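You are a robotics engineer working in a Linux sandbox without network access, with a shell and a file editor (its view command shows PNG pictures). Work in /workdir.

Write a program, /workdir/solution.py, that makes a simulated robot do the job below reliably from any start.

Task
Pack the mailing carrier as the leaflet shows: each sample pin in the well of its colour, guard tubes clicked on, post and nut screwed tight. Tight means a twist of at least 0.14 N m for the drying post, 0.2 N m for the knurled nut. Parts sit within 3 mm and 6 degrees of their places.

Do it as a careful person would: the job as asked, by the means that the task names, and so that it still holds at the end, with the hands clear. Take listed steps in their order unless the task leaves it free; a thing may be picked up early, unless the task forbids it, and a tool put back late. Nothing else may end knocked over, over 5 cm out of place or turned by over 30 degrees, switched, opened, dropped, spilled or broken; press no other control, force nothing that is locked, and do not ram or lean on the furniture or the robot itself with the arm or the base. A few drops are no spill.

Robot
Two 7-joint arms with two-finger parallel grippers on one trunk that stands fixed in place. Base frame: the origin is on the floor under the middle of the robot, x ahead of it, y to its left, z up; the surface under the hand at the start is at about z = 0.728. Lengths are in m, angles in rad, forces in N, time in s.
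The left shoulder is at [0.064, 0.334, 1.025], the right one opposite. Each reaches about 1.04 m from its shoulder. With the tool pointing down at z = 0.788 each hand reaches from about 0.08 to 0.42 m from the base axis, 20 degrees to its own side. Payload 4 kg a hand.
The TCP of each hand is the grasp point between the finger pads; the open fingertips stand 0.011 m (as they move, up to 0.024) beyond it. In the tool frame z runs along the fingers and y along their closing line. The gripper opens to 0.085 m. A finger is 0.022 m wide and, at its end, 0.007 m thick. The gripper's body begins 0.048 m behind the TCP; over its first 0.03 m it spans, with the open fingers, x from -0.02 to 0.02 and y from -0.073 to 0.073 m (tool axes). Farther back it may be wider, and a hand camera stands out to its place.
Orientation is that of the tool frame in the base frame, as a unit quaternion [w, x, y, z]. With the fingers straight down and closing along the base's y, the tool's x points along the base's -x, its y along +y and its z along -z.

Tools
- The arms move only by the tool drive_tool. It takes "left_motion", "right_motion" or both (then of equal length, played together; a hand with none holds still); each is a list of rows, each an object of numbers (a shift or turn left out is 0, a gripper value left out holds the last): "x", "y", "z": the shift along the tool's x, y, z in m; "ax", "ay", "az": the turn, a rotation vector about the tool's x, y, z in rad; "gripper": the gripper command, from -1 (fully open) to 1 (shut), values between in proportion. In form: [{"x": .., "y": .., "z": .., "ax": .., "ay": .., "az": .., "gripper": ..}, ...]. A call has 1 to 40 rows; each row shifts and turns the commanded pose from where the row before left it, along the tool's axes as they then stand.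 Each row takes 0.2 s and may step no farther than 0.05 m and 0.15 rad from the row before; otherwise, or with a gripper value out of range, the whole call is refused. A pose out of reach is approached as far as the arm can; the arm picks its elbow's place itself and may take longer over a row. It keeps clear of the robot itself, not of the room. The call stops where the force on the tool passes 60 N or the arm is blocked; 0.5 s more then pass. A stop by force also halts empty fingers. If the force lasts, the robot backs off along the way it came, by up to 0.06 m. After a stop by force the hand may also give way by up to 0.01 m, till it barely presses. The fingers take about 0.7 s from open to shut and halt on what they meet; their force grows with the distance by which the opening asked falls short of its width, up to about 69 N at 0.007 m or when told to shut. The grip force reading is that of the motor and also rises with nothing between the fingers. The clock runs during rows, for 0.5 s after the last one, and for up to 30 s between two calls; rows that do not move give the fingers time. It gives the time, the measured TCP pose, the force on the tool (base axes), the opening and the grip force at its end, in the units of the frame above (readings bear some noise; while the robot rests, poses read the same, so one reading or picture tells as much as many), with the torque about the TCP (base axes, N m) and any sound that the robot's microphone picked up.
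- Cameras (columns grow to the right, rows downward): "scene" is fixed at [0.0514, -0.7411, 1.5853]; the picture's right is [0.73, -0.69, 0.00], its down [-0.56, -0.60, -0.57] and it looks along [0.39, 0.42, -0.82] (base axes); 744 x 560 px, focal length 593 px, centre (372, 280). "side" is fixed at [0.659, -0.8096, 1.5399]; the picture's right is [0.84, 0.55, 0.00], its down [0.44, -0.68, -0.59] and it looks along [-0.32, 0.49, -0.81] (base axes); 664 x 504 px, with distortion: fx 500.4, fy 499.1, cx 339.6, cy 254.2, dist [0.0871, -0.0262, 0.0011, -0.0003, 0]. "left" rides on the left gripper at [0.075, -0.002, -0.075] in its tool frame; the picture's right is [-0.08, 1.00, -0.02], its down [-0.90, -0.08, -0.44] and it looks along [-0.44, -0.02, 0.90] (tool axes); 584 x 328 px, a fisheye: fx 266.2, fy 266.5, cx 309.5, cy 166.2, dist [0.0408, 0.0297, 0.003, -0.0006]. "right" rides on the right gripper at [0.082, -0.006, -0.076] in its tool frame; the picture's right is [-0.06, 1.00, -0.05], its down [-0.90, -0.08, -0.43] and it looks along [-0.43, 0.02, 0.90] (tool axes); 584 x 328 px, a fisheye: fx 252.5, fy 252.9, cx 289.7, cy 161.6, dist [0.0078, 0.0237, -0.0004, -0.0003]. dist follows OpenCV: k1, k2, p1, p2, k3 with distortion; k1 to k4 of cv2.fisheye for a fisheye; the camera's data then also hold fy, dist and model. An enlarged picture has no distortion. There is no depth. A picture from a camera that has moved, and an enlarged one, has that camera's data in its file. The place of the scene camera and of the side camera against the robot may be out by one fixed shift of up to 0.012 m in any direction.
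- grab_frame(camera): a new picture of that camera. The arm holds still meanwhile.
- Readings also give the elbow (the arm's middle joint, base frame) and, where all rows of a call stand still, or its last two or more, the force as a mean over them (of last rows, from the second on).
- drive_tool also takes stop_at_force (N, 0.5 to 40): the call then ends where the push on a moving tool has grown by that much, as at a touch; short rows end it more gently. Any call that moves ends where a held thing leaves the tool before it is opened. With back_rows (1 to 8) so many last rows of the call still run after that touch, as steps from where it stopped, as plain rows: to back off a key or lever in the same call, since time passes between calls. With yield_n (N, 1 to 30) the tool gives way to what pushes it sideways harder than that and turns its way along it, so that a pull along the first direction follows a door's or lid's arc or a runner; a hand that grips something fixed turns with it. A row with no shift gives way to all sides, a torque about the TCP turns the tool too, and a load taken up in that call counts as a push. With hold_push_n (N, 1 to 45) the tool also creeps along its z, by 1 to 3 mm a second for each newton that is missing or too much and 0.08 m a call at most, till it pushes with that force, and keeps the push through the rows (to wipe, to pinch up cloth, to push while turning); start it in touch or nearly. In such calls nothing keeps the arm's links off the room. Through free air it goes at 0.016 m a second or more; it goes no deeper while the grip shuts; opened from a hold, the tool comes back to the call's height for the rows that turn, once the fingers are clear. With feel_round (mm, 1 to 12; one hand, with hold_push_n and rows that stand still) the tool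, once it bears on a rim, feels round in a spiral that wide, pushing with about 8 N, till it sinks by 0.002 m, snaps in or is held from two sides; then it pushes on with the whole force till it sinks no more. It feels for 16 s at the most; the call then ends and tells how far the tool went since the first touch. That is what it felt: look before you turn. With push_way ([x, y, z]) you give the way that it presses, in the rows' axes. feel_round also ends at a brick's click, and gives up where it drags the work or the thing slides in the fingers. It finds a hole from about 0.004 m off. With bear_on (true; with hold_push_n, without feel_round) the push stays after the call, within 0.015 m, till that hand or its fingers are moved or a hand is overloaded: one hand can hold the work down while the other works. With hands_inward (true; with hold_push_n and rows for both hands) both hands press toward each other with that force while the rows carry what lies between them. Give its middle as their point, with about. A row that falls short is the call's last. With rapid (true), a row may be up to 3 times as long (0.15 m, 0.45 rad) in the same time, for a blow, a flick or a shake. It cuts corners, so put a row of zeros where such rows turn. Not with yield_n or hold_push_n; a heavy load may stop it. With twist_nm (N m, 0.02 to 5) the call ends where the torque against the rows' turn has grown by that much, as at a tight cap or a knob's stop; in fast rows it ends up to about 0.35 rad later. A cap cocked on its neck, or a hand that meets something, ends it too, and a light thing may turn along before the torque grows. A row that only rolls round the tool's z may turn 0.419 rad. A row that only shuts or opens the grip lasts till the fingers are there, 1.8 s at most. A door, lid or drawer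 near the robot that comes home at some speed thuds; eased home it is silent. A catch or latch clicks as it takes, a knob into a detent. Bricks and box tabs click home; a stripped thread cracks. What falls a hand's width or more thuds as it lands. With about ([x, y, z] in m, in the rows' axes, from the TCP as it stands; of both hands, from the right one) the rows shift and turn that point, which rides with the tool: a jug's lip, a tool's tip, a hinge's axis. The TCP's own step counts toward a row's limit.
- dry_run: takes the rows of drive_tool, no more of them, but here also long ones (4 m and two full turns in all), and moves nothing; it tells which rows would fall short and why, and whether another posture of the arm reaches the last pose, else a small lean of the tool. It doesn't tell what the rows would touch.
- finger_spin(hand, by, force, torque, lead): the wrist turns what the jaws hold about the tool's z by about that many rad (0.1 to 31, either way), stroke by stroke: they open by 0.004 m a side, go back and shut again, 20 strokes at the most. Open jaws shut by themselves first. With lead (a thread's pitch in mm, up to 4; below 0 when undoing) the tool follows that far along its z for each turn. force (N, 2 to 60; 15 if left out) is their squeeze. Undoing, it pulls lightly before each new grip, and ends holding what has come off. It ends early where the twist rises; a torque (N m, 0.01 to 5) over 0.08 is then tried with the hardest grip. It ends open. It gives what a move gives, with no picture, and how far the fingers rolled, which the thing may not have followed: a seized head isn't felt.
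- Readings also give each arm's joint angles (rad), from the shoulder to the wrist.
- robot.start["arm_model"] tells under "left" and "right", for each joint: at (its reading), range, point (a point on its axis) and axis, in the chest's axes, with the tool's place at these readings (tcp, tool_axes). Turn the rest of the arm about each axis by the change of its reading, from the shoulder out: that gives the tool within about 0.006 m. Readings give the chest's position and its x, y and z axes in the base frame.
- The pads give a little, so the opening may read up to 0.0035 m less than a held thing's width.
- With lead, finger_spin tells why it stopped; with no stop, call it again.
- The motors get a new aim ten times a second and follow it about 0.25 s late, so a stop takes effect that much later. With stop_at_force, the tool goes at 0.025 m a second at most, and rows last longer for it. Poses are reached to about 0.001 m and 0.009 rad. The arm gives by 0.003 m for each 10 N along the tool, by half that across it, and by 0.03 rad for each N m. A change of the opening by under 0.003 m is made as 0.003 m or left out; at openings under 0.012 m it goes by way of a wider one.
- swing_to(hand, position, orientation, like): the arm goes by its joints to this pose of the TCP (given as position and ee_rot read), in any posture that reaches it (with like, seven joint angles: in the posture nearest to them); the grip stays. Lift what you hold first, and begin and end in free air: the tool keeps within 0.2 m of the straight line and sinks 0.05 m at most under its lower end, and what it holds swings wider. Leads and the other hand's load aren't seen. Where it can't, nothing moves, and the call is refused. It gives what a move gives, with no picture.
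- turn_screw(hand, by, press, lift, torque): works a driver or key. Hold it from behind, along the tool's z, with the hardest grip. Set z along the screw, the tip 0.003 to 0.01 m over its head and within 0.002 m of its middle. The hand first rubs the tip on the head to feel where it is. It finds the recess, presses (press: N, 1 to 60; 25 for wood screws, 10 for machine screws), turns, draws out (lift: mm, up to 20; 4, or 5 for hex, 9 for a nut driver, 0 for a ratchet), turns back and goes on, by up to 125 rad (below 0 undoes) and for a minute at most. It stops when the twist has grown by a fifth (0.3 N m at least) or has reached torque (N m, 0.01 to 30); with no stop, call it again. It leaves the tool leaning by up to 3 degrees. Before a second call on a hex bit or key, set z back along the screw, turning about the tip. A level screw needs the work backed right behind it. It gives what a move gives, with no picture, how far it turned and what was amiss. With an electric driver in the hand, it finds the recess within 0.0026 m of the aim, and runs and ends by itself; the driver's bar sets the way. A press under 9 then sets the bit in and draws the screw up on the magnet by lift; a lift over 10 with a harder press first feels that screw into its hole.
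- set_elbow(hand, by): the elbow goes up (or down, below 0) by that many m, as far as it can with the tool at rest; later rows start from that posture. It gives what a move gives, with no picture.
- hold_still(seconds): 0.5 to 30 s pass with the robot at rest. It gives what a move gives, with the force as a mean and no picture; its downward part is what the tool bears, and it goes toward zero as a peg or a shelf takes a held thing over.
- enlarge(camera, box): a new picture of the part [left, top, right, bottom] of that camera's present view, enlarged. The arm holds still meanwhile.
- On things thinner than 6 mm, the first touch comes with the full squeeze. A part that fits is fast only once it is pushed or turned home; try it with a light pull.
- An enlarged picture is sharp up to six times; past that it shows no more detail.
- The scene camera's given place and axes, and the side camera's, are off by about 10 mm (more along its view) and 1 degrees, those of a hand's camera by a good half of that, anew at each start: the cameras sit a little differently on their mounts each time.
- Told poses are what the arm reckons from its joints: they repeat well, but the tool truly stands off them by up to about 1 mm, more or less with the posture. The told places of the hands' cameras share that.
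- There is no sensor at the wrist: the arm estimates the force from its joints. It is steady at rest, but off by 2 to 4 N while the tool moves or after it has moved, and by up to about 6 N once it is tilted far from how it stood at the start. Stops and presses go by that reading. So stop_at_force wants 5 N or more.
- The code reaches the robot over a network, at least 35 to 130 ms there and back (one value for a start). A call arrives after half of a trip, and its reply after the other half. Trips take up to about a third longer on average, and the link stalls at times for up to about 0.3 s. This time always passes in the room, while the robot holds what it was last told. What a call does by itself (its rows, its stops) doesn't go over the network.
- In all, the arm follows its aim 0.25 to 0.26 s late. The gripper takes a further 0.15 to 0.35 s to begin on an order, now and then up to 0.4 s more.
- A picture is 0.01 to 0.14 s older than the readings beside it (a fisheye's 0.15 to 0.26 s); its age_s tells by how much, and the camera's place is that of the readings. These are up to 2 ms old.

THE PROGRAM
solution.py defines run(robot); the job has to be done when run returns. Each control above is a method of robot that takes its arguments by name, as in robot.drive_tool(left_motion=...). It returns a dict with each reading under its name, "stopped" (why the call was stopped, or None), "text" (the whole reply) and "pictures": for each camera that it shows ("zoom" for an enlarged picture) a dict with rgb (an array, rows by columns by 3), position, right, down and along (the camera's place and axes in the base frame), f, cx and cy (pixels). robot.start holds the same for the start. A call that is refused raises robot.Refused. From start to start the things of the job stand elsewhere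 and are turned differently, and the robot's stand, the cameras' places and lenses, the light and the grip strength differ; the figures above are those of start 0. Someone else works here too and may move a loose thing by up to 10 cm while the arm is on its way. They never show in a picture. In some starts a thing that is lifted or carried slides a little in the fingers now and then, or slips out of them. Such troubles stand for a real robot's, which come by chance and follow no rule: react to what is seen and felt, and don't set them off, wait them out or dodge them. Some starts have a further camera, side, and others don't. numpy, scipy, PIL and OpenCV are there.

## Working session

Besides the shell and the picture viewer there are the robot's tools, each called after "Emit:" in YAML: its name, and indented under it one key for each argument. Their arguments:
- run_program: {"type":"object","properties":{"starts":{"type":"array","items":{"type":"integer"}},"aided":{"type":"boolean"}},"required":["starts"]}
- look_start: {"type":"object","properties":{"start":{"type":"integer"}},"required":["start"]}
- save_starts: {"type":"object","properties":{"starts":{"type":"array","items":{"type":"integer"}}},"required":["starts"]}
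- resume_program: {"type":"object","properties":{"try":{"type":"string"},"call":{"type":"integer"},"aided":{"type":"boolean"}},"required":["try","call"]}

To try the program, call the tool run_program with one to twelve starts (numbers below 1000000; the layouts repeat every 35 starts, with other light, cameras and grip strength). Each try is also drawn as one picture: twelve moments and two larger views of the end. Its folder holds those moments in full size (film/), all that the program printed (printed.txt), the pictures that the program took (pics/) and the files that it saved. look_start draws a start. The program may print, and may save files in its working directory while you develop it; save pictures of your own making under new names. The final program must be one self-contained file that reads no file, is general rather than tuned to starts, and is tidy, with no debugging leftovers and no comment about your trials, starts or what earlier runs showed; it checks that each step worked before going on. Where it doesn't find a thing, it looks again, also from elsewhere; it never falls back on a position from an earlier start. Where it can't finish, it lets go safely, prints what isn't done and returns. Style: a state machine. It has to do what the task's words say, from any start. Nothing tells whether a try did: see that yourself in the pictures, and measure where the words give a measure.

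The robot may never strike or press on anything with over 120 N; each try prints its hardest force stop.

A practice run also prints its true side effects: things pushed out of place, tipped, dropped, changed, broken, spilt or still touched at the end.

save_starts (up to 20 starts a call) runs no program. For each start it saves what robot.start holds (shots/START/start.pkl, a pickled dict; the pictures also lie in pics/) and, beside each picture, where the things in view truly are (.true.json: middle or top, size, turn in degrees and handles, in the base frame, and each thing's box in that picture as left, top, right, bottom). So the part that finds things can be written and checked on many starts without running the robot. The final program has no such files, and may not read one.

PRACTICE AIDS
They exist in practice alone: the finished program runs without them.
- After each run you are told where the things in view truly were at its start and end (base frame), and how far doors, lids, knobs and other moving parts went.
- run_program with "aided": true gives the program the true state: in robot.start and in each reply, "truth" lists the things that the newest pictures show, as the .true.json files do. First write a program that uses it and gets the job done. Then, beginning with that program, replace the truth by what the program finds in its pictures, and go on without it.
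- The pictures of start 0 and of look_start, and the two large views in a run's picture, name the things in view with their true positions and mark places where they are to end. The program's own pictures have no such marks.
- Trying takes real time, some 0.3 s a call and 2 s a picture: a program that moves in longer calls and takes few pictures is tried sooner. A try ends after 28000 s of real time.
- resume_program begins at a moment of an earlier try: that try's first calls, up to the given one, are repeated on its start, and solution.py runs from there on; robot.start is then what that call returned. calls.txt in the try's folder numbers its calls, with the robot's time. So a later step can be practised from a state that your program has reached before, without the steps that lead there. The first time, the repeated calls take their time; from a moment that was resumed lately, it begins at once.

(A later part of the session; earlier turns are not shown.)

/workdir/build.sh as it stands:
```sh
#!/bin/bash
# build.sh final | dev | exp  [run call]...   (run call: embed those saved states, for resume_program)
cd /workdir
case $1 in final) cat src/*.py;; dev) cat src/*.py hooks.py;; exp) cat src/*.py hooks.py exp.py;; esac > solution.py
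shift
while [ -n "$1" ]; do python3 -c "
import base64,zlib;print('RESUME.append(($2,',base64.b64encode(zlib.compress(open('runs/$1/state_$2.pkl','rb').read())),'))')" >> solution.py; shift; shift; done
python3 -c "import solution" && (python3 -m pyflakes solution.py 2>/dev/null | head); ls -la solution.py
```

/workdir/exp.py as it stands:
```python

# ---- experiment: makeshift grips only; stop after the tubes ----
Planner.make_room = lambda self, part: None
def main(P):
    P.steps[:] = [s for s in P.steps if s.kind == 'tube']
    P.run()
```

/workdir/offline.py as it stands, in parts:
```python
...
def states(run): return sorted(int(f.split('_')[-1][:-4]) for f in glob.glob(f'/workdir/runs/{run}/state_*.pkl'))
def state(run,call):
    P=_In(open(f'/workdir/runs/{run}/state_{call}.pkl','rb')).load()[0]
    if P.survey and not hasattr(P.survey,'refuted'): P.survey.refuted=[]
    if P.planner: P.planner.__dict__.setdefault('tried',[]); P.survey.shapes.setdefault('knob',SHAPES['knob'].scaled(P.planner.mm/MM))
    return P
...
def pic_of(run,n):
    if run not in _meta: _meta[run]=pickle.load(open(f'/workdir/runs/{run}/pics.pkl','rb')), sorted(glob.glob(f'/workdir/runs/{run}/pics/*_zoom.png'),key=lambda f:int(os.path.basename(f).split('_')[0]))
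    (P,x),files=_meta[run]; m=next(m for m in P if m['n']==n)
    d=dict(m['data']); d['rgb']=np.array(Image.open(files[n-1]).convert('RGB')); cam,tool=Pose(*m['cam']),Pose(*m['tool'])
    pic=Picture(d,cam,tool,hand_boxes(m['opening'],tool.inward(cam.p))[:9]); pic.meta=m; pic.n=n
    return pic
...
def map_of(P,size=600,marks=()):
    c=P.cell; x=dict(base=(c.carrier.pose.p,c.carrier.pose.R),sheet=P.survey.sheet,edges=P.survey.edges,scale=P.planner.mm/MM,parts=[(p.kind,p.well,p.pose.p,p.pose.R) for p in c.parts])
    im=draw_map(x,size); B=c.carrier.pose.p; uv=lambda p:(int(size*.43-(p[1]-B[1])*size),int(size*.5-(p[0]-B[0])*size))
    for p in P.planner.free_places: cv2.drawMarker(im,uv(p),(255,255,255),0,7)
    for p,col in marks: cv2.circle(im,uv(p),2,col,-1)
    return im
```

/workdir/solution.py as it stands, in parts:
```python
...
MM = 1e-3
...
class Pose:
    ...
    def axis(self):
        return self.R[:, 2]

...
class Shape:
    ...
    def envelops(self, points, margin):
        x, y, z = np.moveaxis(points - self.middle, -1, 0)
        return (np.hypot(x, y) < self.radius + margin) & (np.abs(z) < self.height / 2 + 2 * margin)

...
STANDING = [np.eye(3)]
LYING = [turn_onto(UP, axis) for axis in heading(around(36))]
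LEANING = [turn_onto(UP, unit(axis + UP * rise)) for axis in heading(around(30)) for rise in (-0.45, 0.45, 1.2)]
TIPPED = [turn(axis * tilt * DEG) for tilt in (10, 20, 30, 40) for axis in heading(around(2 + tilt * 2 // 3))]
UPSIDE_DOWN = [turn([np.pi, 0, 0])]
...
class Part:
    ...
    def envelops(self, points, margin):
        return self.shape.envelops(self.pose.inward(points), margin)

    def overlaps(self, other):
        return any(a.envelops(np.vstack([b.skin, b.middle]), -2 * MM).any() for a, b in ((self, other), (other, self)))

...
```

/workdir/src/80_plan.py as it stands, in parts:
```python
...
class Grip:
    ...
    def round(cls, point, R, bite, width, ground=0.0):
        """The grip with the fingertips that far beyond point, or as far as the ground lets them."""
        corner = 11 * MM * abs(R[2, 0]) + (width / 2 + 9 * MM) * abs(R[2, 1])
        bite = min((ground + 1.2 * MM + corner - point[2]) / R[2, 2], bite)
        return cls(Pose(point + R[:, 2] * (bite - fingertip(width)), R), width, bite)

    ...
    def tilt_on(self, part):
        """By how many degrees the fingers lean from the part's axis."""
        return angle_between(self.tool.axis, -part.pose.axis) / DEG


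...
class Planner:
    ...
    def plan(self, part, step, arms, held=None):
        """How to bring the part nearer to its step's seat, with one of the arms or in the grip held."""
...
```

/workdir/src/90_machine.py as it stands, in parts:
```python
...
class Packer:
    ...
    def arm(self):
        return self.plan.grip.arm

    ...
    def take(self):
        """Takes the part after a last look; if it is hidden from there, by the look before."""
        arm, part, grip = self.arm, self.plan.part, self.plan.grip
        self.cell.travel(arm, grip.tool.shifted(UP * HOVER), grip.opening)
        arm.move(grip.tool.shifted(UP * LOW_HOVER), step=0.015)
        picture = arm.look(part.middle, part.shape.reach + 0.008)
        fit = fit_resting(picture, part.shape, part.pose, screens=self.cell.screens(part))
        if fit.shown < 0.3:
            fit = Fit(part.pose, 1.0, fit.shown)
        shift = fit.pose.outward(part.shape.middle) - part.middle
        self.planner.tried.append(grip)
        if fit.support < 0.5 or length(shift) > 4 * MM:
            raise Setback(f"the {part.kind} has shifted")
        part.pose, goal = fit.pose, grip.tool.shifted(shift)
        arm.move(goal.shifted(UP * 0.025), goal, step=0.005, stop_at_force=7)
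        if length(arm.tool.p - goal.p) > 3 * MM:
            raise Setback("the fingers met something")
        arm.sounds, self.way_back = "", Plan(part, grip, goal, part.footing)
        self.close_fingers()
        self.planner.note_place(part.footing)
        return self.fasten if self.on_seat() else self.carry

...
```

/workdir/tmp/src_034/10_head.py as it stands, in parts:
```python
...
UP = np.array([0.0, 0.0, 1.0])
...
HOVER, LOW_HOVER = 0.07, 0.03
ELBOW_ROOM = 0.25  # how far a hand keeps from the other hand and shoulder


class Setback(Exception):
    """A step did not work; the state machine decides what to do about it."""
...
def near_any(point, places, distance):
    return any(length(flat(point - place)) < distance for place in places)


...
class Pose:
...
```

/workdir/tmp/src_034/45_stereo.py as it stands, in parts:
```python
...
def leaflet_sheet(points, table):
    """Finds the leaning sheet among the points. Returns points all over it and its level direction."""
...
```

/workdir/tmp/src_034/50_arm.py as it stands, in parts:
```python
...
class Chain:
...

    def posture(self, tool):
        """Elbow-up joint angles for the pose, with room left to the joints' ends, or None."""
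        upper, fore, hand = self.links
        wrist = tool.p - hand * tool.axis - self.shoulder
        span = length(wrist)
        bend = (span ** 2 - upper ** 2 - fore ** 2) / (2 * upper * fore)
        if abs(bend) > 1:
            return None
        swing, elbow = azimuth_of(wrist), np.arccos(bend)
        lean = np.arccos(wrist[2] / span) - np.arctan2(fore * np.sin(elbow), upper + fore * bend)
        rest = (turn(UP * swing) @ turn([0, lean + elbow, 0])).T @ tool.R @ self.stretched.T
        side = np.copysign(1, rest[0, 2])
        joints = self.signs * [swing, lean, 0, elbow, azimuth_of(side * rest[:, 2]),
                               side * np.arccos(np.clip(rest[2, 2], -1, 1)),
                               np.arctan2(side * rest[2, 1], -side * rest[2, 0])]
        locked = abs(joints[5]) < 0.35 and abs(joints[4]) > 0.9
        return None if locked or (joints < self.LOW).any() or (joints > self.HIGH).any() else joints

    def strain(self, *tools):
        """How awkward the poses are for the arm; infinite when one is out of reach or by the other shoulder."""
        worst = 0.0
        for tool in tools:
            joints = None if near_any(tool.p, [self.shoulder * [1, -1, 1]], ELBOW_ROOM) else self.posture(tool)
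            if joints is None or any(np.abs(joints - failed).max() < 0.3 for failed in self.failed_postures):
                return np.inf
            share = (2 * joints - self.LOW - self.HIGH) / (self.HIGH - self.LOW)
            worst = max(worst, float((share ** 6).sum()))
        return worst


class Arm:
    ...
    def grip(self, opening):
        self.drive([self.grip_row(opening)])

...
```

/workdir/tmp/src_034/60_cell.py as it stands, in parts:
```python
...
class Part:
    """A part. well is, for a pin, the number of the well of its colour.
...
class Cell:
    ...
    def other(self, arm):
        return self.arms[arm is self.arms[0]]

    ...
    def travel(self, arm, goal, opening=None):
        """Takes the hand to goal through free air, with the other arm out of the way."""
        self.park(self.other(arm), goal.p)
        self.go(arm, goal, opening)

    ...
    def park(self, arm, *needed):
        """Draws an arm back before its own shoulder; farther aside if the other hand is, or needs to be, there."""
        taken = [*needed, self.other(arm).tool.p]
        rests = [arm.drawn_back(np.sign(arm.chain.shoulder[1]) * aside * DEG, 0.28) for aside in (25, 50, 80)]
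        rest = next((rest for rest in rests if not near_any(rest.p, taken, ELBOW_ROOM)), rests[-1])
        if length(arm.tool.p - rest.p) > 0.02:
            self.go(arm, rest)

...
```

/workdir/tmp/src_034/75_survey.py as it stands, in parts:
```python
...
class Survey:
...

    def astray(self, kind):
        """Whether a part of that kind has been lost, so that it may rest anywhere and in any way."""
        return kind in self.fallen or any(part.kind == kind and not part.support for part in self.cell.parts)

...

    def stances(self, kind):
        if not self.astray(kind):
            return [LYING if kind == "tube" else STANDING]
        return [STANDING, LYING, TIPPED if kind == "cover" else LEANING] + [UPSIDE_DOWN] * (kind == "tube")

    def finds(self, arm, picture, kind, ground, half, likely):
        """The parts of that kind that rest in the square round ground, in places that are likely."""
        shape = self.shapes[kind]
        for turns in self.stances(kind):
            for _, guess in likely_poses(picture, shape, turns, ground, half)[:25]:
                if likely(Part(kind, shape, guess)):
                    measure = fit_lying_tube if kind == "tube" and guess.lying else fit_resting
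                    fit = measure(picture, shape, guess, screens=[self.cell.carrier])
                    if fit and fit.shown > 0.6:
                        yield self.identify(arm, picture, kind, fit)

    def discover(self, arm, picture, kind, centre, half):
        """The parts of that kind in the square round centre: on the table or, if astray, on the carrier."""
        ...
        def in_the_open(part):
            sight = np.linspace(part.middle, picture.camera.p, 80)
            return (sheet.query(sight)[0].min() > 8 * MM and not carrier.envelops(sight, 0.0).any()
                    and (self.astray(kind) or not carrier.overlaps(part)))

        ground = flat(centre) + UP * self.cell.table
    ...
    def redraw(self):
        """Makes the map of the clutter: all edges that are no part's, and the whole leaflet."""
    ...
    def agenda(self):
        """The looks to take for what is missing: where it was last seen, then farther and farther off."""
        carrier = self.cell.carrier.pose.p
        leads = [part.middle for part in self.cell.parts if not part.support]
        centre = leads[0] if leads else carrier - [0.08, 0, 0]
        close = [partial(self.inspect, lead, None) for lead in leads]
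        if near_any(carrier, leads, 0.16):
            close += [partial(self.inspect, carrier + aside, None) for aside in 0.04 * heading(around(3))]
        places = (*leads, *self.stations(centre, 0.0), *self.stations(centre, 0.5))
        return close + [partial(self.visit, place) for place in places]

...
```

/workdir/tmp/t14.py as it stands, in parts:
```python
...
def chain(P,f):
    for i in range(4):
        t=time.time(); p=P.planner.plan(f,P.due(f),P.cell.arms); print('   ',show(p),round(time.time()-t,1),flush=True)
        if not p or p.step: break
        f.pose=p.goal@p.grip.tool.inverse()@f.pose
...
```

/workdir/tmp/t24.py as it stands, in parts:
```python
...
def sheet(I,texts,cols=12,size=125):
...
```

```bash
cd /workdir && cat tmp/d207.py; cat offline.py; cat hooks.py | head -120; ls runs | tail -14
```

```text
exec(open('/workdir/offline.py').read())
run='034_start207'; P=state(run,458); T=np.array([.666,-.13,.75]); S=P.survey; sh=S.shapes['tube']; S.fallen.add('tube')
for n in (166,167,168,171,227):
    pic=pic_of(run,n); arm=next(a for a in P.cell.arms if a.side==pic.meta['side']); c=pic.meta['point']
    ground=flat(c)+UP*(P.cell.table+0.004)
    L=likely_poses(pic,sh,STANDING,ground,0.09 if n<170 else 0.095)
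    hits=[(i,round(float(s),2),np.round(g.p*1e3)) for i,(s,g) in enumerate(L) if near_any(g.p,[T],0.015)]
    print(n,len(L),hits)
    for i,_,_ in hits[:1]:
        g=L[i][1]; f=fit_resting(pic,sh,g,screens=[P.cell.carrier])
        sight=np.linspace(g.outward(sh.middle),pic.camera.p,80)
        print('   sheet',cKDTree(S.sheet).query(sight)[0].min().round(3),'fit',round(f.support,2),round(f.shown,2),np.round(f.pose.p*1e3),'like',tube_like(pic,sh,f.pose),'mouth',mouth_evidence(pic,sh,f.pose), S.identify(arm,pic,'tube',f) is not None)
    f=fit_resting(pic,sh,Pose(flat(T)+UP*P.cell.table,np.eye(3)),thorough=True)
    print('   true-start fit',round(f.support,2),np.round(f.pose.p*1e3),tube_like(pic,sh,f.pose),mouth_evidence(pic,sh,f.pose))
exec(open('/workdir/dev.py').read())
import io
def DEBUG(*a): pass
SPY=None
Cell.reserved, Packer.bracing = [], None
class _In(pickle.Unpickler):
    def persistent_load(s, k): return globals()[k]
def states(run): return sorted(int(f.split('_')[-1][:-4]) for f in glob.glob(f'/workdir/runs/{run}/state_*.pkl'))
def state(run,call):
    P=_In(open(f'/workdir/runs/{run}/state_{call}.pkl','rb')).load()[0]
    if P.survey and not hasattr(P.survey,'refuted'): P.survey.refuted=[]
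    if P.planner: P.planner.__dict__.setdefault('tried',[]); P.survey.shapes.setdefault('knob',SHAPES['knob'].scaled(P.planner.mm/MM))
    return P
def call_of(run,n):
    for l in open(f'/workdir/runs/{run}/spy.txt'):
        if ' enlarge ' in l and l.rstrip().endswith(f'pic {n}'): return int(l.split()[0])
_meta={}
def pic_of(run,n):
    if run not in _meta: _meta[run]=pickle.load(open(f'/workdir/runs/{run}/pics.pkl','rb')), sorted(glob.glob(f'/workdir/runs/{run}/pics/*_zoom.png'),key=lambda f:int(os.path.basename(f).split('_')[0]))
    (P,x),files=_meta[run]; m=next(m for m in P if m['n']==n)
    d=dict(m['data']); d['rgb']=np.array(Image.open(files[n-1]).convert('RGB')); cam,tool=Pose(*m['cam']),Pose(*m['tool'])
    pic=Picture(d,cam,tool,hand_boxes(m['opening'],tool.inward(cam.p))[:9]); pic.meta=m; pic.n=n
    return pic
def scene(run,n):
    """picture n with the last saved state before it"""
    c=call_of(run,n); S=states(run); P=state(run,max([s for s in S if s<=c] or S[:1])); pic=pic_of(run,n)
    return P,pic,next(a for a in P.cell.arms if a.side==pic.meta['side'])
def crop(pic,items,point,radius,text='',size=350):
    px=pic.pixel_size(point); up=size/(2*radius/px); im=draw(pic,items,'',up); u=np.round(pic.pixels(point)*up).astype(int)
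    im=cv2.copyMakeBorder(im,size,size,size,size,0)[u[1]+size//2:u[1]+size//2+size,u[0]+size//2:u[0]+size//2+size].copy()
    cv2.putText(im,text,(5,20),0,0.6,(0,0,0),4); cv2.putText(im,text,(5,20),0,0.6,(255,255,0),1); return im
def map_of(P,size=600,marks=()):
    c=P.cell; x=dict(base=(c.carrier.pose.p,c.carrier.pose.R),sheet=P.survey.sheet,edges=P.survey.edges,scale=P.planner.mm/MM,parts=[(p.kind,p.well,p.pose.p,p.pose.R) for p in c.parts])
    im=draw_map(x,size); B=c.carrier.pose.p; uv=lambda p:(int(size*.43-(p[1]-B[1])*size),int(size*.5-(p[0]-B[0])*size))
    for p in P.planner.free_places: cv2.drawMarker(im,uv(p),(255,255,255),0,7)
    for p,col in marks: cv2.circle(im,uv(p),2,col,-1)
    return im


# ---- dev hooks ----
import pickle, time, traceback
np.set_printoptions(precision=4, suppress=True, linewidth=200)
PICS = []
_look = Arm.look
def _logged_look(self, point, radius):
    pic = _look(self, point, radius)
    if pic is not None:
        d = {k: v for k, v in pic.data.items() if k != 'rgb'}
        PICS.append(dict(n=self.robot.last_zoom, side=self.side, data=d, cam=(pic.camera.p, pic.camera.R), tool=(pic.tool.p, pic.tool.R), opening=float(self.opening), point=point, radius=radius,
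                         by=[f.name for f in traceback.extract_stack()[-5:-1]]))
        pic.n = self.robot.last_zoom
    return pic
Arm.look = _logged_look
class Spy:
    def __init__(s, robot):
        s._r = robot; s.start = robot.start; s.Refused = robot.Refused; s.n = 0; s.t = 0; s.real = {}; s.log = open('spy.txt', 'w'); s.last_zoom = 0; s.truth = robot.start.get('truth')
    def __getattr__(s, name):
        def call(**kw):
            t = time.time(); s.n += 1
            try: r = getattr(s._r, name)(**kw)
            except s.Refused as e:
                print(s.n, name, 'REFUSED', e, file=s.log, flush=True); raise
            s.real[name] = s.real.get(name, 0) + time.time() - t; s.t = r.get('time', s.t)
            if r.get('truth'): s.truth = r['truth']
            if 'zoom' in r['pictures']: s.last_zoom += 1
            h = kw.get('hand') or kw.get('camera') or ('left' if 'left_motion' in kw else 'right')
            by = [f.name for f in traceback.extract_stack()[-7:-2] if f.name not in ('drive', 'move', '_logged_look', 'wrapper', 'run', 'main', 'settle', 'go', '<module>', '_run_code')][-3:]
            args = {k: (len(v) if k.endswith('motion') else v) for k, v in kw.items() if k not in ('hand', 'camera', 'like', 'orientation')}
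            if h + '_position' in r:
                extra = [l for l in r['text'].split('\n') if not l.startswith(('left_', 'right_', 'chest', 'time', 'truth')) and 'joints allow' not in l]
                info = f"p {r[h+'_position']} F {r[h+'_force']} M {r[h+'_moment']} w {r[h+'_opening']} {r[h+'_finger_force']} q {np.round(r[h+'_joint angles'],1).tolist()} {extra or ''}"
            else: info = f'pic {s.last_zoom}'
            print(s.n, s.t, '/'.join(by), name, h[0], args, info, file=s.log, flush=True)
            return r
        return call
def finish_dev(robot, t0, extra=None):
    pickle.dump((PICS, extra), open('pics.pkl', 'wb'))
    print('real', round(time.time() - t0), {k: round(v) for k, v in robot.real.items()}, 'cpu', round(time.process_time()))

SPY = None
def DEBUG(*a):
    print('   #', *[np.round(x, 2) if isinstance(x, (float, np.ndarray, np.floating)) else x for x in a], file=SPY.log, flush=True)
FITS = []
_fit_pose = fit_pose
def fit_pose(picture, shape, guess, play, axes=np.eye(3), **kw):
    f = _fit_pose(picture, shape, guess, play, axes, **kw)
    st = [x.name for x in traceback.extract_stack()]
    if 'scan' not in st and 'spot_carrier' not in st and picture is not None:
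        by = [n for n in st if hasattr(Packer, n)][-1]
        d = (f.pose.outward(shape.middle) - guess.outward(shape.middle)) @ axes / MM
        if all(g['n'] != picture.n or g['support'] < f.support - 0.03 for g in FITS[-30:]):
            DEBUG('fit', by, 'pic', picture.n, 'sup', f.support, 'shown', f.shown, 'moved', d, 'deg', angle_between(f.pose.axis, guess.axis) / DEG)
        FITS.append(dict(n=picture.n, by=by, lathes=[(l.outside, l.bore, l.at) for l in shape.lathes], pose=(f.pose.p, f.pose.R), guess=(guess.p, guess.R), support=f.support))
    return f
_plan = Planner.plan
def _logged_plan(self, part, *a):
    t = time.process_time(); p = _plan(self, part, *a)
    DEBUG('plan', part.kind, part.well, np.round(part.middle * 1e3), part.pose.axis, p and f"{p.grip.arm.side} tilt {round(np.arcsin(p.grip.tool.R[2,0]) / DEG)} w {round(p.grip.opening * 1e3)} cost {p.grip.cost:.1f} {p.cost:.1f} to {np.round(p.goal.p, 3).tolist()}", 'cpu', time.process_time() - t)
    return p
Planner.plan = _logged_plan
_scan = Survey.scan
def scan(self, *a):
    def names(): return {(p.kind[0:2] + str('' if p.well is None else p.well), bool(p.support), tuple(np.round(p.middle * 1e3).astype(int).tolist()), round(p.support, 2)) for p in self.cell.parts}
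    def only(A, B): return [(x[0], x[2], x[3]) for x in A if not any(x[:2] == y[:2] and length(np.subtract(x[2], y[2])) < 8 for y in B)]
    A = names(); _scan(self, *a); B = names()
    if only(A, B) or only(B, A): DEBUG('scan pic', SPY.last_zoom, 'gone', only(A, B), 'new', only(B, A), 'missing', self.missing())
Survey.scan = scan
import sys
def _after(name, log):
    inner = getattr(Packer, name)
    def wrapper(self, *a):
        r = inner(self, *a); log(self, r, sys._getframe(1)); return r
    wrapper.__name__ = name; setattr(Packer, name, wrapper)
def _off(P): return (P.plan.part.pose.p - P.seat(P.plan.step)) / MM
_after('fasten', lambda P, r, f: DEBUG('inserted', P.plan.part.kind, _off(P)))
_after('measure_fitted', lambda P, r, f: DEBUG('fitted', P.plan.part.kind, _off(P), angle_between(P.plan.part.pose.axis, UP) / DEG, 'carrier', P.cell.carrier.pose.p / MM, azimuth_of(P.cell.carrier.pose.R[:, 0]) / DEG, P.cell.carrier.support))
_after('idle_twist', lambda P, r, f: DEBUG('idle []', r))
_after('measure_carrier', lambda P, r, f: f.f_code.co_name == 'tighten' and DEBUG('twist', f.f_locals['twists'][0], 'dragged', angle_between(f.f_locals['before'], P.cell.carrier.pose.R[:, 0]) / DEG, 'slid', f.f_locals['slips'], 'push', f.f_locals['push']))
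_sb = Setback.__init__
def _sb_init(self, text):
    DEBUG('SETBACK', text); Exception.__init__(self, f'[{SPY.n}] {text}')
Setback.__init__ = _sb_init
import io
class _Out(pickle.Pickler):
    def persistent_id(s, o):
        if isinstance(o, Spy): return 'SPY'
        if isinstance(o, type) and globals().get(o.__name__) is o and o.__module__ == Pose.__module__: return o.__name__
class _In(pickle.Unpickler):
    def persistent_load(s, k): return globals()[k]
def _keep(name):
    inner = getattr(Packer, name)
    def state(self):
        if SPY.n: _Out(open(f'state_{SPY.n}.pkl', 'wb')).dump((self, name))
        if SPY.t > LIMIT or (name == 'recover' and self.attempts >= 8 and self.survey and self.survey.missing()): raise RuntimeError('time limit')
        DEBUG('STATE', name)
        return inner(self)
    state.__name__ = name
    setattr(Packer, name, state)
for _n in ('approach', 'align', 'recover', 'brace'): _keep(_n)
Cell.reserved, Packer.bracing = [], None
LIMIT, RESUME = 4200, []
def run(robot):
    global SPY
    t0 = time.time(); SPY = Spy(robot)
    if RESUME:
        import base64, zlib
        r = robot.hold_still(seconds=0.5)
        n, (P, name) = min(((n, _In(io.BytesIO(zlib.decompress(base64.b64decode(b)))).load()) for n, b in RESUME),
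                           key=lambda x: sum(length(a.tool.p - r[a.side + '_position']) for a in x[1][0].cell.arms))
        SPY.n = n + 1
        P.find_base = getattr(P, name); P.cell.__dict__.setdefault('caution', {}); P.survey.__dict__.setdefault('refuted', []); P.planner.__dict__.setdefault('tried', []); P.plan.grip.__dict__.setdefault('bite', 0.004)
    else: P = Packer(SPY)
    try: main(P)
    except Exception: print(traceback.format_exc())
    c = P.cell
    print('sim', SPY.t, 'calls', SPY.n, end=' ')
    finish_dev(SPY, t0, P.survey and dict(scale=P.planner.mm / MM, base=(c.carrier.pose.p, c.carrier.pose.R), table=c.table, fits=FITS, edges=P.survey.edges, sheet=P.survey.sheet,
032_start174
033_start172
034_start176
034_start177
034_start178
034_start179
034_start181
034_start182
034_start183
034_start184
034_start200
034_start201
034_start202
034_start207
```

```bash
cd /workdir && cp -r src tmp/src_034b && python3 - <<'E'
import re
def sub(f,a,b):
    s=open(f).read(); assert s.count(a)==1,(f,a,s.count(a)); open(f,'w').write(s.replace(a,b))
sub('src/50_arm.py','''    def posture(self, tool):
''','''    def wrist(self, tool):
        return tool.p - self.links[2] * tool.axis

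    def posture(self, tool):
''')
sub('src/50_arm.py','''        upper, fore, hand = self.links
        wrist = tool.p - hand * tool.axis - self.shoulder
''','''        upper, fore, _ = self.links
        wrist = self.wrist(tool) - self.shoulder
''')
sub('src/50_arm.py','''        worst = 0.0
        for tool in tools:
            joints = None if near_any(tool.p, [self.shoulder * [1, -1, 1]], ELBOW_ROOM) else self.posture(tool)
''','''        worst, opposite = 0.0, [self.shoulder * [1, -1, 1]]
        for tool in tools:
            cramped = near_any(tool.p, opposite, ELBOW_ROOM) or near_any(self.wrist(tool), opposite, WRIST_ROOM)
            joints = None if cramped else self.posture(tool)
''')
sub('src/10_head.py','''ELBOW_ROOM = 0.25  # how far a hand keeps from the other hand and shoulder
''','''ELBOW_ROOM = 0.25  # how far a hand keeps from the other hand and shoulder
WRIST_ROOM = 0.15  # how far a wrist keeps from the other shoulder
''')
sub('src/60_cell.py','self.park(self.other(arm), goal.p)','self.park(self.other(arm), goal.p, arm.chain.wrist(goal))')
sub('src/90_machine.py','''            raise Setback("the fingers met something")
''','''            if "out of reach" in arm.reply["text"]:
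                arm.chain.failed_postures.append(arm.chain.posture(grip.tool))
            raise Setback(f"the fingers did not get round the {part.kind}")
''')
E
grep -n "take" runs/034_start207/spy.txt | grep -i "reach\|stop" | cut -c1-420 | sed -n '8,12p'; grep -c "out of reach" runs/034_start*/spy.txt
cat > tmp/d207b.py <<'E'
exec(open('/workdir/offline.py').read())
run='034_start207'; print(states(run)); P=state(run,573); S=P.survey; T=np.array([.666,-.132,P.cell.table])
foot=S.sheet[S.sheet[:,2]<P.cell.table+0.006]
print('along',S.along,'foot ends',foot[0],foot[-1])
print('T along',T@S.along,'foot',foot[0]@S.along,foot[-1]@S.along,'ahead',(T-foot[0])@np.cross(S.along,UP))
top=S.sheet[S.sheet[:,2]>S.sheet[:,2].max()-0.002]; print('top',top[0],top[-1])
print('carrier',P.cell.carrier.pose.p)
cv2.imwrite('/workdir/tmp/m207.png',map_of(P,700,[(T,(0,0,255))]))
E
./build.sh dev; python3 tmp/d207b.py; grep -i "leaflet" runs/034_start207/*.txt | head -3 | cut -c1-300
```

```text
542:395 558.9 take drive_tool r {'right_motion': 7, 'stop_at_force': 7} p [0.6027, -0.1457, 0.7704] F [-1.7, -1.3, 2.3] M [0.22, -0.17, 0.09] w 0.0349 0.0 q [0.1, 1.0, -0.4, 1.3, 0.5, 0.9, -0.1] 
618:439 647.9 take drive_tool l {'left_motion': 6, 'stop_at_force': 7} p [0.3141, -0.3027, 0.7655] F [2.1, 2.1, 0.5] M [-0.05, 0.37, 0.14] w 0.0349 0.1 q [1.0, 1.1, 0.2, 1.2, -1.0, 0.9, -1.8] 
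788:578 1170.8 take drive_tool l {'left_motion': 3} p [0.2809, -0.4967, 0.812] F [0.4, 2.0, -0.9] M [-0.23, 0.34, -0.14] w 0.0352 0.1 q [1.4, 1.3, -0.0, 0.4, 0.5, 1.0, 1.7] ['left hand out of reach, approached as far as the arm can: row 3 (row 3: the arm would meet the other arm; short by 0.007 m and 0.0 rad)']
792:581 1172.7 take drive_tool l {'left_motion': 8, 'stop_at_force': 7} p [0.2809, -0.4968, 0.811] F [0.2, 2.1, 0.3] M [-0.19, 0.41, -0.06] w 0.0352 0.1 q [1.4, 1.3, -0.0, 0.4, 0.5, 1.0, 1.7] ['left hand out of reach, approached as far as the arm can: row 1 (row 1: the arm would meet the other arm; short by 0.004 m and 0.0 rad)']
830:598 1232.0 take drive_tool r {'right_motion': 7, 'stop_at_force': 7} p [0.5711, -0.3271, 0.7651] F [1.2, 1.2, 1.6] M [0.3, 0.62, -0.08] w 0.0355 0.1 q [0.2, 0.9, -0.2, 1.7, 1.0, 0.9, 1.3] 
runs/034_start176/spy.txt:17
runs/034_start177/spy.txt:13
runs/034_start178/spy.txt:22
runs/034_start179/spy.txt:13
runs/034_start181/spy.txt:7
runs/034_start182/spy.txt:14
runs/034_start183/spy.txt:13
runs/034_start184/spy.txt:24
runs/034_start200/spy.txt:24
runs/034_start201/spy.txt:14
runs/034_start202/spy.txt:18
runs/034_start207/spy.txt:73
-rw-r--r-- 1 agent agent 123582 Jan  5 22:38 solution.py
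[150, 163, 183, 196, 216, 229, 250, 263, 296, 309, 330, 343, 367, 387, 400, 431, 450, 458, 573, 581, 590, 613, 632, 646, 687, 696, 717, 740, 761, 776, 810, 818, 829, 837, 847, 872, 893, 908, 942, 949, 959, 967, 981, 990, 1001, 1008, 1016, 1024, 1037, 1045, 1056, 1064, 1074, 1082, 1092, 1100, 1113, 1121, 1134, 1142, 1152, 1160, 1173, 1181, 1192, 1200]
along [-0.07   0.998  0.   ] foot ends [ 0.675 -0.618  0.737] [ 0.642 -0.139  0.737]
T along -0.17800071250118857 foot -0.6634423652390754 -0.18344236523907503 ahead 0.02457306196894294
top [ 0.831 -0.607  1.001] [ 0.797 -0.128  1.001]
carrier [ 0.446 -0.327  0.733]
runs/034_start207/spy.txt:59 111.8 find_leaflet/look_down/travel drive_tool r {'right_motion': 13} p [0.4483, -0.3322, 1.1947] F [-2.1, -0.8, 0.5] M [0.09, -0.14, -0.03] w 0.0851 0.0 q [-0.1, -0.0, -0.1, 1.4, -0.0, 1.5, 0.0] 
runs/034_start207/spy.txt:60 112.9 find_leaflet/map_from/look hold_still r {'seconds': 0.5} p [0.4484, -0.3322, 1.1946] F [-2.0, -0.8, 0.5] M [0.09, -0.15, -0.03] w 0.0851 0.0 q [-0.1, -0.0, -0.1, 1.4, -0.0, 1.5, 0.0] 
runs/034_start207/spy.txt:61 112.9 find_leaflet/map_from/look enlarge r {'box': [105, 0, 449, 285]} pic 17
```

```bash
cd /workdir && cat > tmp/d207c.py <<'E'
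exec(open('/workdir/offline.py').read())
import time
run='034_start207'; P=state(run,573); S=P.survey; c=P.cell
for a in c.arms: a.chain.failed_postures=[]
sh=S.shapes['tube']; step=next(s for s in P.steps if s.kind=='tube')
old=S.sheet
new=leaflet_sheet(S.edges,c.table)[0]
ahead=np.cross(S.along,UP)
for name,sheet in (('old',old),('new',new)):
  S.sheet=sheet; S.redraw()
  for da,db in ((0,0),(-0.008,0),(0,0.03),(0.01,0.06),(0.03,0.06),(-0.05,-0.04),(-0.05,-0.05)):
    T=np.array([.666,-.132,c.table])+da*S.along+db*ahead
    part=Part('tube',sh,Pose(T,np.eye(3))); c.parts.append(part)
    t=time.time(); p=P.planner.plan(part,step,c.arms)
    print(name,da,db,p and (p.grip.arm.side,round(p.grip.tilt_on(part)),round(p.cost,1),p.step is not None),round(time.time()-t,1))
    c.parts.remove(part)
E
python3 tmp/d207c.py
```

```text
old 0 0 ('left', 20, np.float64(6.0), True) 0.4
old -0.008 0 None 1.1
old 0 0.03 ('left', 40, np.float64(17.7), False) 1.0
old 0.01 0.06 ('left', 50, np.float64(15.7), False) 0.7
old 0.03 0.06 ('right', 20, np.float64(3.2), True) 0.3
old -0.05 -0.04 ('left', 20, np.float64(2.5), True) 0.4
old -0.05 -0.05 ('left', 20, np.float64(2.5), True) 0.5
new 0 0 ('left', 20, np.float64(6.0), True) 0.4
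new -0.008 0 None 1.1
new 0 0.03 ('left', 40, np.float64(17.7), False) 0.9
new 0.01 0.06 ('left', 50, np.float64(15.7), False) 0.7
new 0.03 0.06 ('right', 20, np.float64(3.2), True) 0.2
new -0.05 -0.04 ('left', 20, np.float64(2.5), True) 0.4
new -0.05 -0.05 ('left', 20, np.float64(2.5), True) 0.5
```

```bash
cd /workdir && python3 - <<'E'
def sub(f,a,b):
    s=open(f).read(); assert s.count(a)==1,(f,a,s.count(a)); open(f,'w').write(s.replace(a,b))
sub('src/75_survey.py','''            return (sheet.query(sight)[0].min() > 8 * MM and not carrier.envelops(sight, 0.0).any()
                    and (self.astray(kind) or not carrier.overlaps(part)))
''','''            on_leaflet = all(sheet.query(sight + side * self.along)[0].min() < 8 * MM for side in (-0.03, 0.03))
            return (not on_leaflet and not carrier.envelops(sight, 0.0).any()
                    and (self.astray(kind) or not carrier.overlaps(part)))
''')
sub('src/75_survey.py','''    def stances(self, kind):
        if not self.astray(kind):
            return [LYING if kind == "tube" else STANDING]
        return [STANDING, LYING, TIPPED if kind == "cover" else LEANING] + [UPSIDE_DOWN] * (kind == "tube")
''','''    def stances(self, kind, place):
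        """The ways in which a part may rest at that place. On its head, a tube is still near where it fell."""
        if not self.astray(kind):
            return [LYING if kind == "tube" else STANDING]
        on_head = kind == "tube" and (kind in self.fallen or near_any(place, self.leads(), 0.3))
        return [STANDING, LYING, TIPPED if kind == "cover" else LEANING] + [UPSIDE_DOWN] * on_head
''')
sub('src/75_survey.py','for turns in self.stances(kind):','for turns in self.stances(kind, ground):')
sub('src/75_survey.py','''    def astray(self, kind):
''','''    def leads(self):
        """Where the parts that are lost were last seen."""
        return [part.middle for part in self.cell.parts if not part.support]

    def astray(self, kind):
''')
sub('src/75_survey.py','''        carrier = self.cell.carrier.pose.p
        leads = [part.middle for part in self.cell.parts if not part.support]
''','''        carrier, leads = self.cell.carrier.pose.p, self.leads()
''')
E
grep -n "stances" *.py | grep -v solution.py; ./build.sh dev
cat > tmp/d207d.py <<'E'
exec(open('/workdir/offline.py').read())
run='034_start207'; P=state(run,458); T=np.array([.666,-.13,.75]); S=P.survey; S.fallen.add('tube')
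for n in (166,167,168,171,227):
    pic=pic_of(run,n); arm=next(a for a in P.cell.arms if a.side==pic.meta['side']); c=pic.meta['point']
    F=[f for f in S.discover(arm,pic,'tube',c,0.095) if f]
    print(n,[(np.round(f.middle*1e3).astype(int).tolist(),round(f.pose.axis[2],1),round(f.support,2)) for f in F])
E
python3 tmp/d207d.py
```

```text
-rw-r--r-- 1 agent agent 123990 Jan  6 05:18 solution.py
166 [([666, -132, 750], np.float64(1.0), 0.71), ([666, -132, 750], np.float64(1.0), 0.7)]
167 [([666, -132, 750], np.float64(1.0), 0.69), ([666, -132, 750], np.float64(1.0), 0.7)]
168 [([666, -132, 750], np.float64(1.0), 0.67), ([666, -132, 750], np.float64(1.0), 0.64)]
171 []
227 [([666, -132, 750], np.float64(1.0), 0.71), ([666, -132, 750], np.float64(1.0), 0.68), ([666, -132, 750], np.float64(1.0), 0.7), ([665, -132, 746], np.float64(-1.0), 0.56)]
```

```bash
cd /workdir && ./build.sh final && awk 'length>120' solution.py | wc -l && python3 - <<'E'
import ast,re,collections
s=open('solution.py').read(); t=ast.parse(s)
words=collections.Counter(re.findall(r'[A-Za-z_]\w*',s))
defs=[n.name for n in ast.walk(t) if isinstance(n,(ast.FunctionDef,ast.ClassDef))]
defs+=[n.id for n in ast.walk(t) if isinstance(n,ast.Name) and isinstance(n.ctx,ast.Store)]
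defs+=[n.attr for n in ast.walk(t) if isinstance(n,ast.Attribute) and isinstance(n.ctx,ast.Store)]
defs+=[(a.asname or a.name) for n in ast.walk(t) if isinstance(n,(ast.Import,ast.ImportFrom)) for a in n.names]
print('unused',sorted({d for d in defs if words[d]<2 and not d.startswith('__')}))
print('debug/file words',re.findall(r'DEBUG|pickle|\bopen\(|imwrite|truth|Spy',s))
E
rm -rf tmp/src_035; cp -r src tmp/src_035; md5sum solution.py
```

```text
-rw-r--r-- 1 agent agent 116361 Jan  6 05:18 solution.py
0
unused []
debug/file words []
f043874d37829d36f80b9038c1c5d487  solution.py
```

Emit:
run_program:
  starts: [242,175]

```text
start 242: the program ran to its end; ended at 3256 s after 1098 calls; force stops 0; side effects: none; picture: runs/035_start242/film.png
truly, at the start (base frame, m): carrier base middle [0.444, -0.326, 0.749], turned -95.0 degrees; red sample pin middle [0.603, -0.144, 0.755], turned 116.0 degrees; yellow sample pin middle [0.259, -0.37, 0.755], turned -25.0 degrees; green sample pin middle [0.352, -0.238, 0.755], turned 24.0 degrees; blue sample pin middle [0.57, -0.429, 0.755], turned -85.0 degrees; orange sample pin middle [0.273, -0.161, 0.755], turned -27.0 degrees; purple sample pin middle [0.344, -0.029, 0.755], turned -140.0 degrees; carrier cover middle [0.502, -0.523, 0.78], turned -79.0 degrees; sealing washer middle [0.602, -0.203, 0.737], turned -104.0 degrees; guard tube middle [0.578, -0.343, 0.744], turned 134.0 degrees; guard tube middle [0.461, -0.627, 0.744], turned 38.0 degrees; guard tube middle [0.306, -0.317, 0.744], turned 82.0 degrees; guard tube middle [0.356, -0.655, 0.744], turned 58.0 degrees; guard tube middle [0.296, -0.507, 0.754], turned 60.0 degrees; guard tube middle [0.388, -0.595, 0.744], turned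 87.0 degrees; drying post middle [0.502, -0.156, 0.804], turned -91.0 degrees
truly, at the end (base frame, m): carrier base middle [0.447, -0.326, 0.749], turned -95.0 degrees; red sample pin middle [0.41, -0.299, 0.777], turned 136.0 degrees; yellow sample pin middle [0.405, -0.346, 0.777], turned -46.0 degrees; green sample pin middle [0.443, -0.372, 0.777], turned -77.0 degrees; blue sample pin middle [0.485, -0.352, 0.777], turned -126.0 degrees; orange sample pin middle [0.489, -0.306, 0.777], turned -8.0 degrees; purple sample pin middle [0.451, -0.28, 0.777], turned 162.0 degrees; carrier cover middle [0.502, -0.523, 0.78], turned -79.0 degrees; sealing washer middle [0.602, -0.203, 0.737], turned -104.0 degrees; guard tube middle [0.578, -0.343, 0.744], turned 134.0 degrees; guard tube middle [0.461, -0.627, 0.744], turned 38.0 degrees; guard tube middle [0.489, -0.306, 0.791], turned -18.0 degrees; guard tube middle [0.485, -0.352, 0.791], turned 28.0 degrees; guard tube middle [0.296, -0.507, 0.754], turned 60.0 degrees; guard tube middle [0.388, -0.595, 0.744], turned 87.0 degrees; drying post middle [0.502, -0.156, 0.804], turned -91.0 degrees
choose: there is no tube that can be taken
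choose: there is no tube that can be taken
choose: there is no tube that can be taken
choose: there is no tube that can be taken
choose: there is no tube that can be taken
not done: tube, tube, tube, tube, post, cover, washer, nut

start 175: the program ran to its end; ended at 2337 s after 1386 calls; force stops 0; side effects: none; picture: runs/035_start175/film.png
truly, at the start (base frame, m): carrier base middle [0.508, -0.238, 0.744], turned 107.0 degrees; red sample pin middle [0.277, -0.045, 0.75], turned -95.0 degrees; yellow sample pin middle [0.29, -0.21, 0.75], turned 69.0 degrees; green sample pin middle [0.35, -0.288, 0.75], turned 89.0 degrees; blue sample pin middle [0.311, 0.006, 0.75], turned 91.0 degrees; orange sample pin middle [0.303, -0.282, 0.75], turned -94.0 degrees; purple sample pin middle [0.406, 0.02, 0.75], turned -94.0 degrees; carrier cover middle [0.574, -0.406, 0.775], turned -75.0 degrees; sealing washer middle [0.274, -0.46, 0.732], turned 46.0 degrees; guard tube middle [0.316, -0.524, 0.739], turned 103.0 degrees; guard tube middle [0.544, -0.57, 0.739], turned -30.0 degrees; guard tube middle [0.482, -0.584, 0.739], turned -48.0 degrees; guard tube middle [0.36, -0.196, 0.739], turned 161.0 degrees; guard tube middle [0.299, -0.413, 0.739], turned 99.0 degrees; guard tube middle [0.375, -0.454, 0.749], turned 158.0 degrees; drying post middle [0.504, -0.068, 0.798], turned -54.0 degrees
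truly, at the end (base frame, m): carrier base middle [0.512, -0.238, 0.744], turned 104.0 degrees; red sample pin middle [0.555, -0.251, 0.771], turned -35.0 degrees; yellow sample pin middle [0.545, -0.207, 0.771], turned -40.0 degrees; green sample pin middle [0.501, -0.195, 0.771], turned 86.0 degrees; blue sample pin middle [0.468, -0.226, 0.771], turned 48.0 degrees; orange sample pin middle [0.479, -0.27, 0.771], turned -17.0 degrees; purple sample pin middle [0.523, -0.283, 0.771], turned 124.0 degrees; carrier cover middle [0.512, -0.239, 0.79], turned -35.0 degrees; sealing washer middle [0.511, -0.239, 0.841], turned -135.0 degrees; guard tube middle [0.501, -0.195, 0.785], turned 117.0 degrees; guard tube middle [0.545, -0.207, 0.785], turned 41.0 degrees; guard tube middle [0.523, -0.283, 0.785], turned 34.0 degrees; guard tube middle [0.555, -0.251, 0.785], turned 167.0 degrees; guard tube middle [0.468, -0.226, 0.785], turned 68.0 degrees; guard tube middle [0.479, -0.27, 0.785], turned 117.0 degrees; drying post middle [0.512, -0.238, 0.803], turned -34.0 degrees
carry: stopped in row 4 (left hand): the held thing left the tool; the commanded pose is now the measured one
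the post is tightened to 0.33 N m or more
the nut is tightened to 0.39 N m or more
the carrier is packed
```

```bash
cd /workdir && ls runs/035_start242 && ls runs/035_start242/pics | wc -l && cat runs/035_start242/printed.txt && sed -n '1,3p;430,440p' runs/035_start242/calls.txt | cut -c1-220; grep -n "plan tube" runs/034_start207/spy.txt | head -30 | cut -c1-170
```

```text
calls.txt
film
film.png
pics
printed.txt
solution.py
1002
choose: there is no tube that can be taken
choose: there is no tube that can be taken
choose: there is no tube that can be taken
choose: there is no tube that can be taken
choose: there is no tube that can be taken
not done: tube, tube, tube, tube, post, cover, washer, nut
1 4.8 s drive_tool
2 8.4 s drive_tool
3 9.5 s hold_still
430 647.7 s drive_tool
431 648.9 s drive_tool
432 650.5 s drive_tool
433 651.6 s hold_still
434 651.7 s enlarge
435 658.6 s drive_tool
436 659.7 s hold_still
437 659.8 s enlarge
438 661.2 s drive_tool
439 663.3 s drive_tool
440 664.5 s drive_tool
483:   # plan tube None [ 577. -345.  745.] [-0.7   0.72 -0.  ] right tilt -29 w 35 cost 5.0 18.2 to [0.595, -0.125, 0.765] cpu 0.36
484:   # plan tube None [ 306. -319.  745.] [ 0.16  0.99 -0.  ] left tilt -29 w 35 cost 6.1 18.1 to [0.593, -0.126, 0.765] cpu 0.21
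485:   # plan tube None [ 296. -509.  749.] [-0.96  0.26 -0.  ] left tilt -29 w 35 cost 6.0 17.9 to [0.592, -0.127, 0.765] cpu 0.15
486:   # plan tube None [ 388. -596.  745.] [ 0.05  1.   -0.  ] right tilt 0 w 46 cost 0.9 26.1 to [0.344, -0.03, 0.76] cpu 2.81
487:   # plan tube None [ 461. -628.  745.] [ 0.79  0.61 -0.  ] right tilt 0 w 35 cost 1.6 26.7 to [0.347, -0.028, 0.761] cpu 2.9
488:   # plan tube None [ 353. -661.  745.] [ 0.85 -0.53  0.04] right tilt -35 w 35 cost 2.3 15.3 to [0.599, -0.131, 0.763] cpu 0.17
492:   # plan tube None [ 577. -345.  745.] [-0.7   0.72 -0.  ] right tilt -29 w 35 cost 5.1 18.3 to [0.595, -0.125, 0.765] cpu 0.38
493:   # plan tube None [ 306. -319.  745.] [ 0.16  0.99 -0.  ] left tilt -29 w 35 cost 6.1 18.1 to [0.593, -0.126, 0.765] cpu 0.22
494:   # plan tube None [ 296. -509.  749.] [-0.96  0.26 -0.  ] left tilt -29 w 35 cost 6.0 17.9 to [0.592, -0.127, 0.765] cpu 0.16
495:   # plan tube None [ 388. -596.  745.] [ 0.05  1.   -0.  ] right tilt 0 w 46 cost 1.1 26.3 to [0.344, -0.03, 0.76] cpu 2.79
496:   # plan tube None [ 461. -628.  745.] [ 0.79  0.61 -0.  ] right tilt 0 w 35 cost 1.8 26.8 to [0.347, -0.028, 0.761] cpu 3.15
497:   # plan tube None [ 353. -661.  745.] [ 0.85 -0.53  0.04] right tilt -35 w 35 cost 2.5 15.4 to [0.599, -0.131, 0.763] cpu 0.18
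502:   # plan tube None [ 353. -661.  745.] [ 0.85 -0.53  0.  ] right tilt -35 w 35 cost 2.5 15.6 to [0.598, -0.13, 0.763] cpu 0.15
508:   # plan tube None [ 353. -661.  744.] [ 0.84 -0.54  0.  ] right tilt -35 w 35 cost 2.6 15.6 to [0.598, -0.13, 0.763] cpu 0.16
520:   # plan tube None [ 354. -661.  784.] [ 0.85 -0.53  0.  ] right tilt -35 w 35 cost 2.6 15.6 to [0.599, -0.13, 0.763] cpu 0.04
530:   # plan tube None [ 602. -145.  751.] [-0.  0.  1.] right tilt 0 w 35 cost 0.8 1.3 to [0.487, -0.307, 0.812] cpu 0.63
536:   # plan tube None [ 603. -146.  751.] [ 0. -0.  1.] right tilt 0 w 35 cost 0.8 1.3 to [0.487, -0.307, 0.812] cpu 0.42
548:   # plan tube None [ 603. -146.  791.] [0. 0. 1.] right tilt 0 w 35 cost 0.8 1.3 to [0.487, -0.307, 0.812] cpu 0.03
584:   # plan tube None [ 577. -345.  745.] [-0.7   0.72 -0.  ] right tilt -29 w 35 cost 5.0 18.2 to [0.595, -0.125, 0.765] cpu 0.39
585:   # plan tube None [ 306. -319.  745.] [ 0.16  0.99 -0.  ] left tilt -29 w 35 cost 5.9 17.8 to [0.593, -0.126, 0.765] cpu 0.22
586:   # plan tube None [ 296. -509.  749.] [-0.96  0.26 -0.  ] left tilt -29 w 35 cost 6.0 17.9 to [0.592, -0.127, 0.765] cpu 0.16
587:   # plan tube None [ 388. -597.  745.] [ 0.05  1.   -0.  ] right tilt 0 w 46 cost 0.9 26.2 to [0.344, -0.03, 0.76] cpu 3.08
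588:   # plan tube None [ 461. -628.  745.] [ 0.79  0.61 -0.  ] right tilt 0 w 35 cost 1.6 26.7 to [0.347, -0.028, 0.761] cpu 3.0
593:   # plan tube None [ 577. -345.  745.] [-0.7   0.72 -0.  ] right tilt -29 w 35 cost 5.2 18.4 to [0.595, -0.125, 0.765] cpu 0.38
594:   # plan tube None [ 306. -319.  745.] [ 0.16  0.99 -0.  ] left tilt -29 w 35 cost 5.4 17.3 to [0.593, -0.126, 0.765] cpu 0.22
595:   # plan tube None [ 296. -509.  749.] [-0.96  0.26 -0.  ] left tilt -29 w 35 cost 5.5 17.4 to [0.592, -0.127, 0.765] cpu 0.16
596:   # plan tube None [ 388. -597.  745.] [ 0.05  1.   -0.  ] right tilt 0 w 46 cost 1.2 25.9 to [0.344, -0.03, 0.76] cpu 3.17
597:   # plan tube None [ 461. -628.  745.] [ 0.79  0.61 -0.  ] right tilt 0 w 35 cost 1.9 26.4 to [0.347, -0.028, 0.761] cpu 3.51
602:   # plan tube None [ 305. -318.  745.] [ 0.14  0.99 -0.  ] left tilt -29 w 35 cost 5.0 16.9 to [0.593, -0.126, 0.765] cpu 0.23
603:   # plan tube None [ 577. -345.  745.] [-0.7   0.72 -0.  ] right tilt -29 w 35 cost 5.3 18.5 to [0.595, -0.125, 0.765] cpu 0.41
```

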